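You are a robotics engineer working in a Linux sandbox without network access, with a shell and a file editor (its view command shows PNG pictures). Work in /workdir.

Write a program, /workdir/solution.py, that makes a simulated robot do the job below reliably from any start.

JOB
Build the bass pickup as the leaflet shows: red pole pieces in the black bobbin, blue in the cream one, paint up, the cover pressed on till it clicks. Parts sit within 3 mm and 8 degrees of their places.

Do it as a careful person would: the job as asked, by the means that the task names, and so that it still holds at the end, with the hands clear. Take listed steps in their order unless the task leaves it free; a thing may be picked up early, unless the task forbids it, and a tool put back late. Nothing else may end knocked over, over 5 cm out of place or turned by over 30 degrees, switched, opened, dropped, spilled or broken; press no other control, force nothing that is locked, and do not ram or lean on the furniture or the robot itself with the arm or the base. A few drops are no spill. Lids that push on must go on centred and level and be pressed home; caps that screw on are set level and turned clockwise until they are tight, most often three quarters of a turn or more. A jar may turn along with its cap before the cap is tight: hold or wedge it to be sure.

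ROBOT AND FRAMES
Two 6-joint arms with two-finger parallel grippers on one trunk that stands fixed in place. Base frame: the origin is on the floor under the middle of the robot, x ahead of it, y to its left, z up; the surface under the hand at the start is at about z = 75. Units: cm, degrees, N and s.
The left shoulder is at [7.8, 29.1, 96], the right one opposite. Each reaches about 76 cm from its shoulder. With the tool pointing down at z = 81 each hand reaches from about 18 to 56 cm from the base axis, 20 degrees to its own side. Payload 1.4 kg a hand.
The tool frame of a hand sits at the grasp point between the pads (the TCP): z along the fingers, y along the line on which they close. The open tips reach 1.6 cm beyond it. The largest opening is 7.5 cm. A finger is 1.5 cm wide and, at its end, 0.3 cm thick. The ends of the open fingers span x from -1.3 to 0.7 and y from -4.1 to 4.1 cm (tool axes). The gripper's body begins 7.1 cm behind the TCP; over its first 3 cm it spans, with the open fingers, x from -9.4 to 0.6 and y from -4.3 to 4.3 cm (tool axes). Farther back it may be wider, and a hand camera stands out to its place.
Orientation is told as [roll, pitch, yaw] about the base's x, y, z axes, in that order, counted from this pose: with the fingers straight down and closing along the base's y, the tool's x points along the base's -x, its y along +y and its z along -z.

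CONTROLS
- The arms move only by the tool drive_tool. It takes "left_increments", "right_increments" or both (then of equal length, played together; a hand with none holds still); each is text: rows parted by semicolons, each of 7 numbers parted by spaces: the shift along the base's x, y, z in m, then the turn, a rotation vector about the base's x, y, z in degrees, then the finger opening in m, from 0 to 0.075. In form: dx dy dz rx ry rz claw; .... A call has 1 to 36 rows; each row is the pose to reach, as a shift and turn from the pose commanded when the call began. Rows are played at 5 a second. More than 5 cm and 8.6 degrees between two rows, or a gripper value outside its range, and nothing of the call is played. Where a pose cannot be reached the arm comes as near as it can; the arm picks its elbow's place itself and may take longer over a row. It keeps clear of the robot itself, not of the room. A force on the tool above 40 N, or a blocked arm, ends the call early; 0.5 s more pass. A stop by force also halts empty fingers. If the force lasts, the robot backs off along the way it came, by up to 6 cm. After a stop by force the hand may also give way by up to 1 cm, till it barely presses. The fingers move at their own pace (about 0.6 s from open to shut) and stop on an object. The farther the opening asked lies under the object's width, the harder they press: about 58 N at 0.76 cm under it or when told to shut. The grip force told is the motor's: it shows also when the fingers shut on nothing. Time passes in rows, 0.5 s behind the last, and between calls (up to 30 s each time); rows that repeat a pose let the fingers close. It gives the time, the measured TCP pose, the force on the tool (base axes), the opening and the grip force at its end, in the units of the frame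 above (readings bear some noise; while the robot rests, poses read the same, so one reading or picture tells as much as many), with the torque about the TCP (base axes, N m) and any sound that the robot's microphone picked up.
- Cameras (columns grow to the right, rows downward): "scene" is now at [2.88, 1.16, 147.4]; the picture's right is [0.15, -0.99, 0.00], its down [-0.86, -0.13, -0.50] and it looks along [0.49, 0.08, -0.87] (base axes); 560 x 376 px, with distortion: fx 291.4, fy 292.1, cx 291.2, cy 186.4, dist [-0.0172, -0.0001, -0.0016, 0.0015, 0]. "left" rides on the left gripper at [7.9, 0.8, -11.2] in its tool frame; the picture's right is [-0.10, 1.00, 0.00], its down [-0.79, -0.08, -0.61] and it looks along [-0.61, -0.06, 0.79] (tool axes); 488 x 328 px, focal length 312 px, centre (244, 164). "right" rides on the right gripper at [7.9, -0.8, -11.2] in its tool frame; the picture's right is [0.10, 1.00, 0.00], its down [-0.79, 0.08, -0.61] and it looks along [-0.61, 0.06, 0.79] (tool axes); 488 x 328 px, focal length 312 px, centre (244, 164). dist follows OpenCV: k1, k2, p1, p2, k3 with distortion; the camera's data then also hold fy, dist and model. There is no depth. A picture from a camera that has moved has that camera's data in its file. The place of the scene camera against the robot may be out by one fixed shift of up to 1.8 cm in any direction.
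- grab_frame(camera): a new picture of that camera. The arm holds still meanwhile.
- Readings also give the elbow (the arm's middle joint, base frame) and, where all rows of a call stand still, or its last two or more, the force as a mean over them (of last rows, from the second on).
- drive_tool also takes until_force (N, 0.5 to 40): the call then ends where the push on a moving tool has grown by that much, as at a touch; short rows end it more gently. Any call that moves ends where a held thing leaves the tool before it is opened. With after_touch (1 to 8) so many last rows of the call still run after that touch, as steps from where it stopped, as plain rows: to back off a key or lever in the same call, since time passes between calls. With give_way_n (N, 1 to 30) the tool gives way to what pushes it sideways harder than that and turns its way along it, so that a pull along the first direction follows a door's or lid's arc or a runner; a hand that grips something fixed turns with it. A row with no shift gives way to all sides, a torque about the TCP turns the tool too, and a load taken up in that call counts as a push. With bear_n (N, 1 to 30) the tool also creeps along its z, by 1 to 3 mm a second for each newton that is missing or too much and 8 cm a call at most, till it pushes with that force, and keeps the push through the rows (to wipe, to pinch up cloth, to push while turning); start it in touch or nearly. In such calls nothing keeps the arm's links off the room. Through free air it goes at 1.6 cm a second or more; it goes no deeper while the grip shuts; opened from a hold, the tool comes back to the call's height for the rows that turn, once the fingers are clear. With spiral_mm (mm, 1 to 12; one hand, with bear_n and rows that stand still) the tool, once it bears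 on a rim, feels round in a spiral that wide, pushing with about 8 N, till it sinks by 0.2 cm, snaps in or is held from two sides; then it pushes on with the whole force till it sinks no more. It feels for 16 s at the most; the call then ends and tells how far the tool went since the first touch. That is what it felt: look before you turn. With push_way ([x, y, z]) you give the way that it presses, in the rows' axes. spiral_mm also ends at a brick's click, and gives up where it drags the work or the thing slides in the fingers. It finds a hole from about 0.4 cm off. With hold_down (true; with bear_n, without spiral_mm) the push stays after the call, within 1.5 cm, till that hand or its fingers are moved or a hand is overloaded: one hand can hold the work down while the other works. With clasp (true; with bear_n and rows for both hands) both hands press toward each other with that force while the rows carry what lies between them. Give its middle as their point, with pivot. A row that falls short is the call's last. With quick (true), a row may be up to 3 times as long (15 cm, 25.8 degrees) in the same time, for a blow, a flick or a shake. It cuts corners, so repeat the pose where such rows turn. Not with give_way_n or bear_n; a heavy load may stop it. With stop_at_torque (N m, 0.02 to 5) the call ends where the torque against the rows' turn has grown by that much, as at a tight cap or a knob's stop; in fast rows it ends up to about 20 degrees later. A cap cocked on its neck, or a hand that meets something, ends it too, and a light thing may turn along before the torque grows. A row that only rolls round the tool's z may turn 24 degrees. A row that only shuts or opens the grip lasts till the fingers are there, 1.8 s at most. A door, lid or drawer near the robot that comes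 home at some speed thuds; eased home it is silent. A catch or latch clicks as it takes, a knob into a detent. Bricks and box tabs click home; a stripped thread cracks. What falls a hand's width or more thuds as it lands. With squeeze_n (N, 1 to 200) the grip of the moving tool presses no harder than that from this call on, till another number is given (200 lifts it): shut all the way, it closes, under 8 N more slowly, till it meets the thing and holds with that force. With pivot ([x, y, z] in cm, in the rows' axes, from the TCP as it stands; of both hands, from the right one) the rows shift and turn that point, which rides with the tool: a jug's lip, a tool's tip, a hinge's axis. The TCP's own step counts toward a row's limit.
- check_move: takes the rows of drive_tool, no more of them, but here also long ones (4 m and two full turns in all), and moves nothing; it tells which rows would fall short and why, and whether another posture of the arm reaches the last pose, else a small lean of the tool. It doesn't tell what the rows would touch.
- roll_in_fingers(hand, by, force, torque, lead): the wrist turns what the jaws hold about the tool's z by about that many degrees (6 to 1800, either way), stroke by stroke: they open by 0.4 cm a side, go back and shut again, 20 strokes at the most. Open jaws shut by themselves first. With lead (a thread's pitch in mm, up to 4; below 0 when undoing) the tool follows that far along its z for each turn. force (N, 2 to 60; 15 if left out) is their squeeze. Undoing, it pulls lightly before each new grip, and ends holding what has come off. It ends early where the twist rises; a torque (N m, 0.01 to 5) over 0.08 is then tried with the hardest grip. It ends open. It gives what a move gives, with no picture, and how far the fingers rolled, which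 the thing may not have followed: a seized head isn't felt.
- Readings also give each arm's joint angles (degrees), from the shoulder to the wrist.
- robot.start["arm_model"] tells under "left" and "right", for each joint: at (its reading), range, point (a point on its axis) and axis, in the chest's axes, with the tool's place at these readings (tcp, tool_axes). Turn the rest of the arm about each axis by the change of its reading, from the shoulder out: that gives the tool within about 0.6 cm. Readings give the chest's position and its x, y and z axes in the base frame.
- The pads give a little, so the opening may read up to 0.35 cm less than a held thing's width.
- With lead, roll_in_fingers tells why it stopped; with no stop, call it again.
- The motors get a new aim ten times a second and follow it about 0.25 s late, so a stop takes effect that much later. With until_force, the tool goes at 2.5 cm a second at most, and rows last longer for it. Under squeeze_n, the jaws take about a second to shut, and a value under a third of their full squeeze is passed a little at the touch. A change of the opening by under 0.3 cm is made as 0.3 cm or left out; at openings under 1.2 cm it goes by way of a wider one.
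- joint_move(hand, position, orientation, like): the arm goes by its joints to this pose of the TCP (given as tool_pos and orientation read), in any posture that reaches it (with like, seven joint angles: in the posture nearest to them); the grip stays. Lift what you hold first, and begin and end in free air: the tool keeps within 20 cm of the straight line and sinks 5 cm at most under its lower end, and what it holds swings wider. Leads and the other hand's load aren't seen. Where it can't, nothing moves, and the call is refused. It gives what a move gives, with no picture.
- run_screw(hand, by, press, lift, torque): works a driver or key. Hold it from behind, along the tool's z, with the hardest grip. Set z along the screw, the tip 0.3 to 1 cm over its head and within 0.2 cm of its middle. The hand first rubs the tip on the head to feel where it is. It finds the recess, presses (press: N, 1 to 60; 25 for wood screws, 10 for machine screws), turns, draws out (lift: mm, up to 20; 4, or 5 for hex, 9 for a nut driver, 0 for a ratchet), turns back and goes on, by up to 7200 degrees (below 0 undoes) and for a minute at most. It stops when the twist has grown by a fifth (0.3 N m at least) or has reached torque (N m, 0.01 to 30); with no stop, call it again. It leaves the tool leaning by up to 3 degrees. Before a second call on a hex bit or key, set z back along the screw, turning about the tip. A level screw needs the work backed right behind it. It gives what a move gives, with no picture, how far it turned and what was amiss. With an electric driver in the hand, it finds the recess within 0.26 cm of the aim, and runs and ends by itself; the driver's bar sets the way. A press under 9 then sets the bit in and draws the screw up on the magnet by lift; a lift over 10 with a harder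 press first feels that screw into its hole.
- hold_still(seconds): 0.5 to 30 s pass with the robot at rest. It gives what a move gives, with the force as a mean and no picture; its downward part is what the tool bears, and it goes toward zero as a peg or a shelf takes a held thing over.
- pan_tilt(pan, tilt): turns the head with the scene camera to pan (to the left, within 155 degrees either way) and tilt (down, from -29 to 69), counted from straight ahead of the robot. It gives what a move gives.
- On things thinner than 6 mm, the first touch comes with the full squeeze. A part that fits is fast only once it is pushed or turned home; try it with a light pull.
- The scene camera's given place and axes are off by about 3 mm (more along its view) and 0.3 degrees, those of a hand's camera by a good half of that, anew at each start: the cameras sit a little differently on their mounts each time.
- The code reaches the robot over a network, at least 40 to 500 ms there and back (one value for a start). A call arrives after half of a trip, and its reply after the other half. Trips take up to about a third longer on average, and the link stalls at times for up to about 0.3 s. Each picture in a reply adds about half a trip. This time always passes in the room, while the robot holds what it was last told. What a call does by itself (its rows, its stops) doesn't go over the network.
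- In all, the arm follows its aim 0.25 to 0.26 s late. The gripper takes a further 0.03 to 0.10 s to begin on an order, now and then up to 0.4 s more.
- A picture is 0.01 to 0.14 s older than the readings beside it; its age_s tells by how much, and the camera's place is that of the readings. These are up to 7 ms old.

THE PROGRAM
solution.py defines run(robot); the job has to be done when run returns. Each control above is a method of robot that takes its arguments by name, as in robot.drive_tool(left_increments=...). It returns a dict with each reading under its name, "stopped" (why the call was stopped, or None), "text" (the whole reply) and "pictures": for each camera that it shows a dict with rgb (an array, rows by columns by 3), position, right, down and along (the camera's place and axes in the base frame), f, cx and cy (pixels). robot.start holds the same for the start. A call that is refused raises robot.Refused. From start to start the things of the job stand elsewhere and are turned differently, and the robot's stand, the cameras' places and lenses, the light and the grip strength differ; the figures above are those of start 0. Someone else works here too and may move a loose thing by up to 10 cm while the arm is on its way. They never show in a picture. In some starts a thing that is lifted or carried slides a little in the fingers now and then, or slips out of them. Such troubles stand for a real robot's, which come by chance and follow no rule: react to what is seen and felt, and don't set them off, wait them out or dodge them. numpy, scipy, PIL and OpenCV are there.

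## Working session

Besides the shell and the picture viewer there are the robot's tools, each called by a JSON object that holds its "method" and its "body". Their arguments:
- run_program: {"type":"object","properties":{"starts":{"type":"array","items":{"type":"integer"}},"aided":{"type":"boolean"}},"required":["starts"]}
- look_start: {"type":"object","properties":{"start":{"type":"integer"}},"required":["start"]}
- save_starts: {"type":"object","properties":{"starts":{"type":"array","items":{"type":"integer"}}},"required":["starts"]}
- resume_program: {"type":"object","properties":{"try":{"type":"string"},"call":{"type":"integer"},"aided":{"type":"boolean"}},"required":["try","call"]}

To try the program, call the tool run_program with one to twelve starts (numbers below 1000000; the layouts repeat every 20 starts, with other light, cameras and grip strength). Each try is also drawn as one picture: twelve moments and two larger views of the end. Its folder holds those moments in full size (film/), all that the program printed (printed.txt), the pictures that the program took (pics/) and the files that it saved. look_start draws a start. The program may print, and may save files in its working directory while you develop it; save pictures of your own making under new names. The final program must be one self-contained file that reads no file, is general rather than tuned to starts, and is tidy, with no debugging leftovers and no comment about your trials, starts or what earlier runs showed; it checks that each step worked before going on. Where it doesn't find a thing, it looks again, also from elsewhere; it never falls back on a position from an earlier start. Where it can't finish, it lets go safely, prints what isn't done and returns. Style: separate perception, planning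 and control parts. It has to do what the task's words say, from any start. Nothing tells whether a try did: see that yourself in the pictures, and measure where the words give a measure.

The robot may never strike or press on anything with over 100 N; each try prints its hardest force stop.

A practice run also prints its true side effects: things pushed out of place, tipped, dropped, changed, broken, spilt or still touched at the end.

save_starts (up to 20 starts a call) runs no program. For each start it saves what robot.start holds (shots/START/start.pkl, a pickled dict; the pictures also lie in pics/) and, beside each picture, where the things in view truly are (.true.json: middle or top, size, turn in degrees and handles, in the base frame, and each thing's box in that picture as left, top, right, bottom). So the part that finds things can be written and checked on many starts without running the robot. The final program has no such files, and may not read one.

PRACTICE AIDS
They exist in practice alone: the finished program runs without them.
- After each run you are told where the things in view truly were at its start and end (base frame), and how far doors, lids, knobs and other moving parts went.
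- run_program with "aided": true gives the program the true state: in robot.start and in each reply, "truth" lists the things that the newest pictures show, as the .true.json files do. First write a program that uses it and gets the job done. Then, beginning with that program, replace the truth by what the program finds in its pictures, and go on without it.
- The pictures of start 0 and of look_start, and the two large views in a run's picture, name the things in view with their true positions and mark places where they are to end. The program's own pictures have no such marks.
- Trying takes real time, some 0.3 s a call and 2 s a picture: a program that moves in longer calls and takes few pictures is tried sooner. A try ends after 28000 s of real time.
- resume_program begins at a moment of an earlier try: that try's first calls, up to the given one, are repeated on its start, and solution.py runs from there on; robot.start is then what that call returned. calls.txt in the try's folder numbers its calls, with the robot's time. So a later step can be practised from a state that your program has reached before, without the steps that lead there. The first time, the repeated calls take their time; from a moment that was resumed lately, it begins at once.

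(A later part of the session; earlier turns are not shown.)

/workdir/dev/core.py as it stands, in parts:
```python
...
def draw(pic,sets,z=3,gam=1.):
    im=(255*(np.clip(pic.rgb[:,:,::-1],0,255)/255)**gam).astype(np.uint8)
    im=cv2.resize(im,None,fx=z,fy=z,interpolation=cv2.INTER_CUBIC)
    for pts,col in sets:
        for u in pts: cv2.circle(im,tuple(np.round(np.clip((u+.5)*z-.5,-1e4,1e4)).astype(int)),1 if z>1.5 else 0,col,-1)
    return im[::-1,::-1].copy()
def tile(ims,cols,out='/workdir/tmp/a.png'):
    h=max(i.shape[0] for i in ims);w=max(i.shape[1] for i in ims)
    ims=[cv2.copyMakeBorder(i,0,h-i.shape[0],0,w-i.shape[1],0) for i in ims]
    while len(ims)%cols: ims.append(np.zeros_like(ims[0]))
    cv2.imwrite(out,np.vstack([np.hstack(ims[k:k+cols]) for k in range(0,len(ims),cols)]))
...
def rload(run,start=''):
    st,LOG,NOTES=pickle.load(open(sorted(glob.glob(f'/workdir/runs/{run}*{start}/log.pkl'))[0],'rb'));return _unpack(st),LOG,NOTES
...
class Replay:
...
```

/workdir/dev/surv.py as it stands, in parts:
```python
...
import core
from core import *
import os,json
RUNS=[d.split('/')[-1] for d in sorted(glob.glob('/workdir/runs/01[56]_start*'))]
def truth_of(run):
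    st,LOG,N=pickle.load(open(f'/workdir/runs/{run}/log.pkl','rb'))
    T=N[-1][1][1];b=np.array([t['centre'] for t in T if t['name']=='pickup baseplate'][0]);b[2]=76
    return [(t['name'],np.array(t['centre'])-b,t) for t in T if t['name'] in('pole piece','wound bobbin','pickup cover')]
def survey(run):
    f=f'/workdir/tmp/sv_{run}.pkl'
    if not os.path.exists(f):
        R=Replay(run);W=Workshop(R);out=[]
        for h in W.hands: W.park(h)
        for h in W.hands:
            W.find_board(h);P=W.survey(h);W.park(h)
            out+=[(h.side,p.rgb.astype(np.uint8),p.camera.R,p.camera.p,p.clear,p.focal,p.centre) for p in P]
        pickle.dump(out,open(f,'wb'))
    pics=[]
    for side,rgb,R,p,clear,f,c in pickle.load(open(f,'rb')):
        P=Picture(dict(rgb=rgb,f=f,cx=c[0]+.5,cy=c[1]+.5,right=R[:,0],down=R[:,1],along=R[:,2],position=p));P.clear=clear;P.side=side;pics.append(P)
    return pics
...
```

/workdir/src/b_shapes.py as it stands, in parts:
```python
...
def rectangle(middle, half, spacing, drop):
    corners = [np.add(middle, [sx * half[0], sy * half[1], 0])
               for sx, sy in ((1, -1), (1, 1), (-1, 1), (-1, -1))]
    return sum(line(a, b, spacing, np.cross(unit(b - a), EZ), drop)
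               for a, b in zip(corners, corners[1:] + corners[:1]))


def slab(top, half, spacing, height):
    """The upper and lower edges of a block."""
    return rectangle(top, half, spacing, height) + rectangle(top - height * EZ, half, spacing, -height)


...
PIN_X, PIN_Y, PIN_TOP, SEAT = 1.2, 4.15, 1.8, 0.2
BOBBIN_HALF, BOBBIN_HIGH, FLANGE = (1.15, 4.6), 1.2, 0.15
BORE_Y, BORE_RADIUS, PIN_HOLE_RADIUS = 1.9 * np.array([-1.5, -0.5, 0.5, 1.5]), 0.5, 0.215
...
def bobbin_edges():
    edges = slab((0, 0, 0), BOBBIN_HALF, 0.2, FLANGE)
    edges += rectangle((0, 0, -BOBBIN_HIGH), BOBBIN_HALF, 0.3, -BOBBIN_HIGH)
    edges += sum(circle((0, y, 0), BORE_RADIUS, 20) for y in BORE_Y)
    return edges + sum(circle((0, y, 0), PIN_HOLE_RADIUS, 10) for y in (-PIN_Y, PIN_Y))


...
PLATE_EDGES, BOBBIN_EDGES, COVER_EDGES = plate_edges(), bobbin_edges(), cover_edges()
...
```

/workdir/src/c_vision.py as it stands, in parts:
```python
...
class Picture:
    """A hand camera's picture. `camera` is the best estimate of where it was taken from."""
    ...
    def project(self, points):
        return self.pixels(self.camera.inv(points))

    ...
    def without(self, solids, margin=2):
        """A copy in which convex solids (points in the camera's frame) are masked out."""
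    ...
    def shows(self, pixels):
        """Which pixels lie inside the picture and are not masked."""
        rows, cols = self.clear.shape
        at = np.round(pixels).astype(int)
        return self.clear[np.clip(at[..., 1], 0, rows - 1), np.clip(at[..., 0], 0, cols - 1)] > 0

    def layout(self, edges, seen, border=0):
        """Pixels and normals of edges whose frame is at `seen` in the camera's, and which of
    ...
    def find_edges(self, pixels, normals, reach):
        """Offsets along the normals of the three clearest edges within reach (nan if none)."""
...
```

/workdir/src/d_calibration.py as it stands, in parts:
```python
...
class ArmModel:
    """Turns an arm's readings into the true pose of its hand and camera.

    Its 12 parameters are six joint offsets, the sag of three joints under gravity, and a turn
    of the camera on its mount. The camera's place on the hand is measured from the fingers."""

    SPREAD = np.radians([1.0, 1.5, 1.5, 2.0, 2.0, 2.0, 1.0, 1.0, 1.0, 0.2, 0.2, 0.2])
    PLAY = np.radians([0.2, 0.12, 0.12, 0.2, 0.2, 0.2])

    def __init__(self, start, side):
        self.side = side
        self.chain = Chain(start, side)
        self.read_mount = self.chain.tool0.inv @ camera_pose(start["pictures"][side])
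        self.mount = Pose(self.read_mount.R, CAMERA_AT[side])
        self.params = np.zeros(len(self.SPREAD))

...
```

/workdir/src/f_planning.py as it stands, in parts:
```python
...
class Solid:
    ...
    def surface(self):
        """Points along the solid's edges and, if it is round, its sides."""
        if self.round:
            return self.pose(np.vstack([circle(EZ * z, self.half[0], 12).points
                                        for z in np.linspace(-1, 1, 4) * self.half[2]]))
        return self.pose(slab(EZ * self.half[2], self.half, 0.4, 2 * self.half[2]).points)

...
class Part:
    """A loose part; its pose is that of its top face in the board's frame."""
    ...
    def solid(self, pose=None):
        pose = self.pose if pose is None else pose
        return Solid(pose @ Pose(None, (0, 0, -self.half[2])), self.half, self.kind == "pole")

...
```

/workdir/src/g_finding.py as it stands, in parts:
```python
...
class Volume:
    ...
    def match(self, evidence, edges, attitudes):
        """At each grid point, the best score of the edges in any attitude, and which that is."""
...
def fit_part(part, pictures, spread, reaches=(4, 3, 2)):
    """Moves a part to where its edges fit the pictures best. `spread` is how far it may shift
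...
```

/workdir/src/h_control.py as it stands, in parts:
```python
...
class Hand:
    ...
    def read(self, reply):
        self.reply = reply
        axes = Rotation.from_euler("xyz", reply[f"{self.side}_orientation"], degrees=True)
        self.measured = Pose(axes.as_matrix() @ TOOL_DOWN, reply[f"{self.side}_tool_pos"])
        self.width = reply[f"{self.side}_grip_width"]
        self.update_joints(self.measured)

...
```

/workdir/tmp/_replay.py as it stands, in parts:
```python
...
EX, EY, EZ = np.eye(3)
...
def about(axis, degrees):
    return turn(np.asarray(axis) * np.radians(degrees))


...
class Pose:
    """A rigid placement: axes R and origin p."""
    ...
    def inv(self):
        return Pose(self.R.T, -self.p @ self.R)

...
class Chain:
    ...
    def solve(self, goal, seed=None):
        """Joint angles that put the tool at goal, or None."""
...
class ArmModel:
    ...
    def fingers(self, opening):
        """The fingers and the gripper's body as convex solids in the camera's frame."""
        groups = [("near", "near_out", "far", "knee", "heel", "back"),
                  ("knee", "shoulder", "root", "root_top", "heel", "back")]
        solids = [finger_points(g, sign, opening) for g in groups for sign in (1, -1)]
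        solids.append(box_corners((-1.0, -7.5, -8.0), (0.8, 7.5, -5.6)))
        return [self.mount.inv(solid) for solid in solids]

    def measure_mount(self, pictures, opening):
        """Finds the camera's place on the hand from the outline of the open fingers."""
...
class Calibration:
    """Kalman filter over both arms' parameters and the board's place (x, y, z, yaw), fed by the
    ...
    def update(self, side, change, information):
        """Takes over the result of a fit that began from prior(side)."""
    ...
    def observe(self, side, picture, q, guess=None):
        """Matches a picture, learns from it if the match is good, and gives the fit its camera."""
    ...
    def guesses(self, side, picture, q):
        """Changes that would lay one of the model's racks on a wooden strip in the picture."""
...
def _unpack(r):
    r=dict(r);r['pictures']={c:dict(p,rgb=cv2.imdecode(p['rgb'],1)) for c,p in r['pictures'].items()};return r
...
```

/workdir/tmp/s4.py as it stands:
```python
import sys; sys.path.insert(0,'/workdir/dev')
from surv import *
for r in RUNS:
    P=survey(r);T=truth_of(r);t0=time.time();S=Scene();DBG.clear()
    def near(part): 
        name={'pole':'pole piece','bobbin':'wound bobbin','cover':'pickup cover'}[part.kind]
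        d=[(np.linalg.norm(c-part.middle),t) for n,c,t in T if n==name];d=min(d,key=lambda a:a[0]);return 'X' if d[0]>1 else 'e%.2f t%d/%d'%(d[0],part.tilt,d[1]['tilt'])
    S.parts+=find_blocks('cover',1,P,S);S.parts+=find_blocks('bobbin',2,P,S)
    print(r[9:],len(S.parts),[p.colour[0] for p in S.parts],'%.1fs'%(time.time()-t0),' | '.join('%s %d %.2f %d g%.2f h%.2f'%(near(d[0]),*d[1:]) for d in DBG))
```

```bash
cd /workdir && python3 - <<'E'
s=open('/workdir/src/d_calibration.py').read()
s=s.replace("PLAY = np.radians([0.2, 0.12, 0.12, 0.2, 0.2, 0.2])","PLAY = np.radians([0.35, 0.25, 0.25, 0.35, 0.4, 0.35])")
open('/workdir/src/d_calibration.py','w').write(s)
s=open('/workdir/src/b_shapes.py').read()
s=s.replace("(1.15, 4.6), 1.2, 0.15","(1.15, 4.6), 1.2, 0.2")
s=s.replace('''    edges = slab((0, 0, 0), BOBBIN_HALF, 0.2, FLANGE)
    edges += rectangle((0, 0, -BOBBIN_HIGH), BOBBIN_HALF, 0.3, -BOBBIN_HIGH)
''','''    edges = rectangle((0, 0, 0), BOBBIN_HALF, 0.2, FLANGE)
    edges += rectangle((0, 0, -FLANGE), BOBBIN_HALF, 0.3, 2 * FLANGE - BOBBIN_HIGH)
    edges += rectangle((0, 0, FLANGE - BOBBIN_HIGH), np.subtract(BOBBIN_HALF, WINDING_INSET), 0.4, -0.5)
    edges += rectangle((0, 0, -BOBBIN_HIGH), BOBBIN_HALF, 0.4, -FLANGE)
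''').replace("BOBBIN_HALF, BOBBIN_HIGH, FLANGE = (1.15, 4.6), 1.2, 0.2","BOBBIN_HALF, BOBBIN_HIGH, FLANGE, WINDING_INSET = (1.15, 4.6), 1.2, 0.2, 0.05")
open('/workdir/src/b_shapes.py','w').write(s)
E
rm tmp/sv_*; python3 dev/surv.py >/dev/null; python3 tmp/s4.py | sed 's/| X[^|]*h0\.[0-3][0-9]* *//g'
cat > tmp/s7.py <<'E'
import sys; sys.path.insert(0,'/workdir/dev')
from surv import *
st,LOG,N=rload('013');ims=[]
for i,(m,k,r) in enumerate(LOG):
    if m=='grab_frame' and i+1 in (48,50,52,70,72,74,92,94): 
        im=cv2.imdecode(list(r['pictures'].values())[0]['rgb'],1)[::-1,::-1,::-1]
        ims.append(cv2.resize((255*(im[100:328,130:360]/255.)**.6).astype(np.uint8),None,fx=2.2,fy=2.2,interpolation=cv2.INTER_CUBIC))
print(len(ims));tile(ims[:6],3)
E
python3 tmp/s7.py
```

```text
0 3 ['b', 'b', 'c'] 1.9s e0.11 t0/0 58 0.91 2198 g0.04 h0.92 | e0.07 t4/0 53 0.78 1324 g-0.04 h0.82 | e0.08 t8/7 49 0.96 601 g-0.04 h0.93
1 3 ['b', 'c', 'b'] 1.9s e0.11 t0/0 56 0.95 2516 g0.02 h0.92 | e0.03 t2/0 65 0.94 1456 g-0.06 h0.94 | e0.11 t8/8 44 0.84 612 g-0.04 h0.80
2 3 ['b', 'c', 'b'] 1.8s e0.10 t0/0 58 0.84 2016 g0.00 h0.86 | e0.04 t1/0 59 0.77 743 g-0.05 h0.60 | e0.08 t19/15 35 0.63 1094 g-0.00 h0.51
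3 3 ['b', 'c', 'b'] 1.7s e0.10 t0/0 56 0.92 2259 g0.01 h0.92 | e0.05 t2/0 62 0.89 1407 g-0.08 h0.82 | e0.19 t0/0 50 0.70 927 g-0.12 h0.61
4 2 ['b', 'c'] 5.3s e0.09 t0/0 53 0.80 1905 g-0.02 h0.81 | e0.12 t7/8 52 0.76 463 g-0.08 h0.56 | e0.09 t1/0 44 0.58 863 g0.00 h0.57 | X 37 0.41 549 g-0.05 h0.44 | e0.09 t1/0 44 0.58 861 g0.00 h0.57 | X 36 0.41 550 g-0.10 h0.44 
5 3 ['b', 'b', 'c'] 1.7s e0.09 t0/0 53 0.88 2160 g-0.00 h0.82 | e0.05 t2/0 53 0.72 1555 g-0.03 h0.70 | e0.01 t0/0 52 1.00 493 g-0.02 h1.00
11 2 ['b', 'b'] 5.1s e0.03 t6/7 48 0.95 906 g0.03 h0.97 | e0.05 t0/0 53 0.72 811 g-0.02 h0.75 | X 31 0.52 1068 g-1.33 h0.58 
12 1 ['b'] 5.0s e0.08 t6/7 43 0.87 979 g-0.01 h0.84 | e0.29 t9/0 47 0.75 363 g-0.47 h0.66 | X 36 0.52 237 g-0.54 h0.48 | X 33 0.49 247 g-0.60 h0.44 | e0.29 t8/0 45 0.75 364 g-0.47 h0.66 | X 37 0.53 240 g-0.54 h0.48 | X 37 0.41 202 g-0.74 h0.44 | e0.22 t30/27 36 0.58 913 g-0.12 h0.35 
14 3 ['b', 'c', 'b'] 1.7s e0.15 t1/0 52 0.80 1891 g0.01 h0.72 | e0.05 t2/0 67 0.85 1255 g-0.08 h0.77 | e0.21 t5/0 48 0.64 1042 g0.06 h0.63
1Traceback (most recent call last):
  File "/workdir/dev/surv.py", line 25, in <module>
    for r in RUNS: t=time.time();print(r,len(survey(r)),len(truth_of(r)),round(time.time()-t,1))
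                                             ~~~~~~^^^
  File "/workdir/dev/surv.py", line 17, in survey
    W.find_board(h);P=W.survey(h);W.park(h)
                      ~~~~~~~~^^^
  File "/workdir/tmp/_all.py", line 1205, in survey
    pictures = [self.view(hand, np.array([x, y * side, 0]), distance, yaw * side, pitch)
                ~~~~~~~~~^^^^^^^^^^^^^^^^^^^^^^^^^^^^^^^^^^^^^^^^^^^^^^^^^^^^^^^^^^^^^^^
  File "/workdir/tmp/_all.py", line 1196, in view
    return hand.look()
           ~~~~~~~~~^^
  File "/workdir/tmp/_all.py", line 1100, in look
    picture = self.snap()
  File "/workdir/tmp/_all.py", line 1094, in snap
    picture = Picture(self.robot.grab_frame(camera=self.side)["pictures"][self.side])
                      ~~~~~~~~~~~~~~~~~~~~~^^^^^^^^^^^^^^^^^^
  File "/workdir/dev/core.py", line 32, in g
    if m!=n: raise End(f'diverged at {s.i}: {n} vs {m}')
             ^^^^^^^^^^^^^^^^^^^^^^^^^^^^^^^^^^^^^^^^^^^
core.End: diverged at 24: grab_frame vs drive_tool
Traceback (most recent call last):
  File "/workdir/tmp/s4.py", line 4, in <module>
    P=survey(r);T=truth_of(r);t0=time.time();S=Scene();DBG.clear()
  File "/workdir/dev/surv.py", line 17, in survey
    W.find_board(h);P=W.survey(h);W.park(h)
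                      ~~~~~~~~^^^
  File "/workdir/tmp/_all.py", line 1205, in survey
    pictures = [self.view(hand, np.array([x, y * side, 0]), distance, yaw * side, pitch)
                ~~~~~~~~~^^^^^^^^^^^^^^^^^^^^^^^^^^^^^^^^^^^^^^^^^^^^^^^^^^^^^^^^^^^^^^^
  File "/workdir/tmp/_all.py", line 1196, in view
    return hand.look()
           ~~~~~~~~~^^
  File "/workdir/tmp/_all.py", line 1100, in look
    picture = self.snap()
  File "/workdir/tmp/_all.py", line 1094, in snap
    picture = Picture(self.robot.grab_frame(camera=self.side)["pictures"][self.side])
                      ~~~~~~~~~~~~~~~~~~~~~^^^^^^^^^^^^^^^^^^
  File "/workdir/dev/core.py", line 32, in g
    if m!=n: raise End(f'diverged at {s.i}: {n} vs {m}')
             ^^^^^^^^^^^^^^^^^^^^^^^^^^^^^^^^^^^^^^^^^^^
core.End: diverged at 24: grab_frame vs drive_tool
```

```bash
cd /workdir && python3 - <<'E'
s=open('/workdir/dev/surv.py').read()
a=s.index("        R=Replay(run)");b=s.index("        pickle.dump(out")
s=s[:a]+'''        st,LOG,_=rload(run);C=Calibration(st);out=[];found=set();measured=set()
        for m,k,r in LOG:
            if m!='grab_frame': continue
            side=k['camera'];arm=C.arms[side];p=Picture(_unpack(r)['pictures'][side]);q=arm.chain.solve(p.camera@arm.read_mount.inv)
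            if side not in measured: arm.measure_mount([Picture(st['pictures'][side]),p],7.5);measured.add(side)
            p=p.without(arm.fingers(7.5))
            if side not in found:
                fit=max([C.match(side,p,q,g) for g in C.guesses(side,p,q)],key=lambda f:f.matched-.4*f.shown,default=None)
                if fit and fit.share>.7 and fit.matched>90: C.update(side,fit.x,fit.information);found.add(side)
                continue
            p.camera=C.observe(side,p,q).camera
            out.append((side,p.rgb.astype(np.uint8),p.camera.R,p.camera.p,p.clear,p.focal,p.centre))
'''+s[b:]
s=s.replace("from core import *","from core import *\nfrom core import _unpack")
open('/workdir/dev/surv.py','w').write(s)
E
rm tmp/sv_*; python3 dev/surv.py >/dev/null
cat > tmp/s7.py <<'E'
import sys; sys.path.insert(0,'/workdir/dev')
from surv import *
ims=[]
for r in RUNS:
    P=survey(r);T=truth_of(r)
    for n,c,t in T:
        if n!='wound bobbin' or t['tilt']: continue
        part=Part('bobbin','',Pose(about(EZ,t['yaw']+90),c+[0,0,.6]))
        for p in P:
            if np.linalg.norm(p.camera.p-c)>24.5 or not p.shows(p.project(part.solid().surface())).mean()>.8: continue
            q=copy.copy(part);f=fit_part(q,[p],(.2,.2,0,0,0,2))
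            seen=p.camera.inv@q.pose;u,nn,ok=p.layout(BOBBIN_EDGES,seen);off=p.find_edges(u,nn,2);good=np.nanmin(np.nan_to_num(np.abs(off),nan=9),1)<.9
            im=draw(p,[(u[ok&good],(0,255,0)),(u[ok&~good],(255,0,255))],z=4,gam=.55)[::-1,::-1].copy()
            ims.append((f.share,cv2.getRectSubPix(im,(500,500),tuple((p.project(q.middle)*4).astype(float)))[::-1,::-1]))
ims.sort(key=lambda a:a[0]);print(np.round([a[0] for a in ims],2));tile([a[1] for a in ims[:5]+ims[-1:]],3)
E
python3 tmp/s7.py
```

```text
[]Traceback (most recent call last):
  File "/workdir/tmp/s7.py", line 15, in <module>
    ims.sort(key=lambda a:a[0]);print(np.round([a[0] for a in ims],2));tile([a[1] for a in ims[:5]+ims[-1:]],3)
                                                                       ~~~~^^^^^^^^^^^^^^^^^^^^^^^^^^^^^^^^^^^^
  File "/workdir/dev/core.py", line 15, in tile
    h=max(i.shape[0] for i in ims);w=max(i.shape[1] for i in ims)
ValueError: max() iterable argument is empty
```

View /workdir/tmp/a.png

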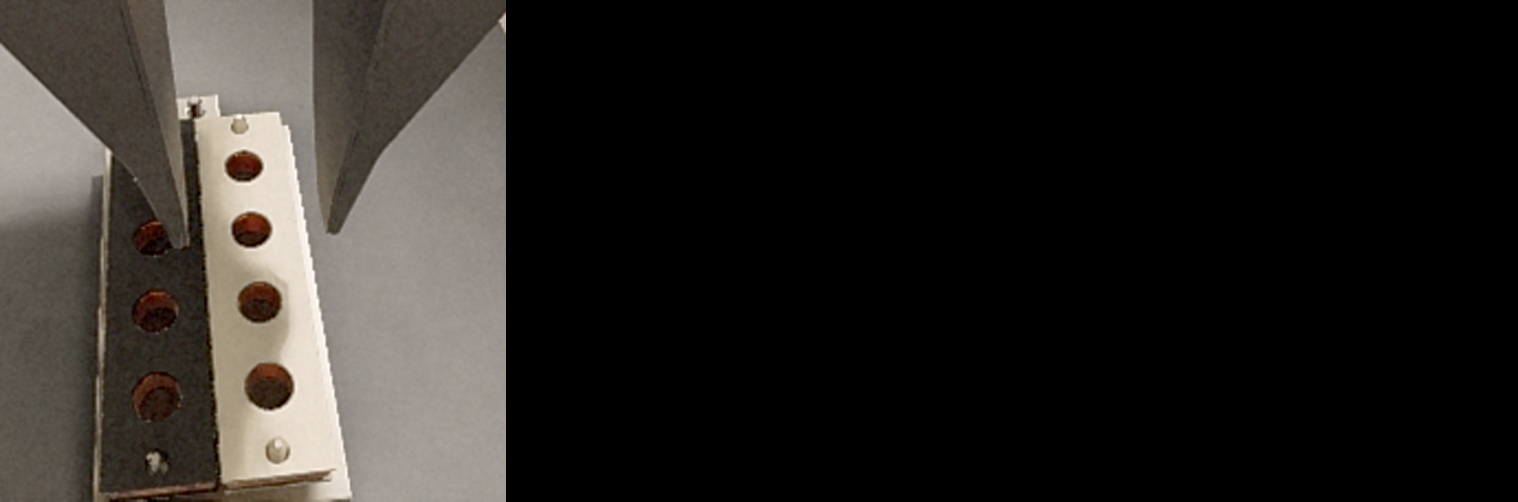

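```bash
cd /workdir && sed -i 's/>24.5 or/>29 or/' tmp/s7.py && python3 tmp/s7.py
```

```text
[0.61 0.71 0.71 0.71 0.71 0.8  0.82 0.84 0.85 0.89 0.92 0.93 0.95 0.95 0.96 0.98 1.   1.   1.   1.  ]
```

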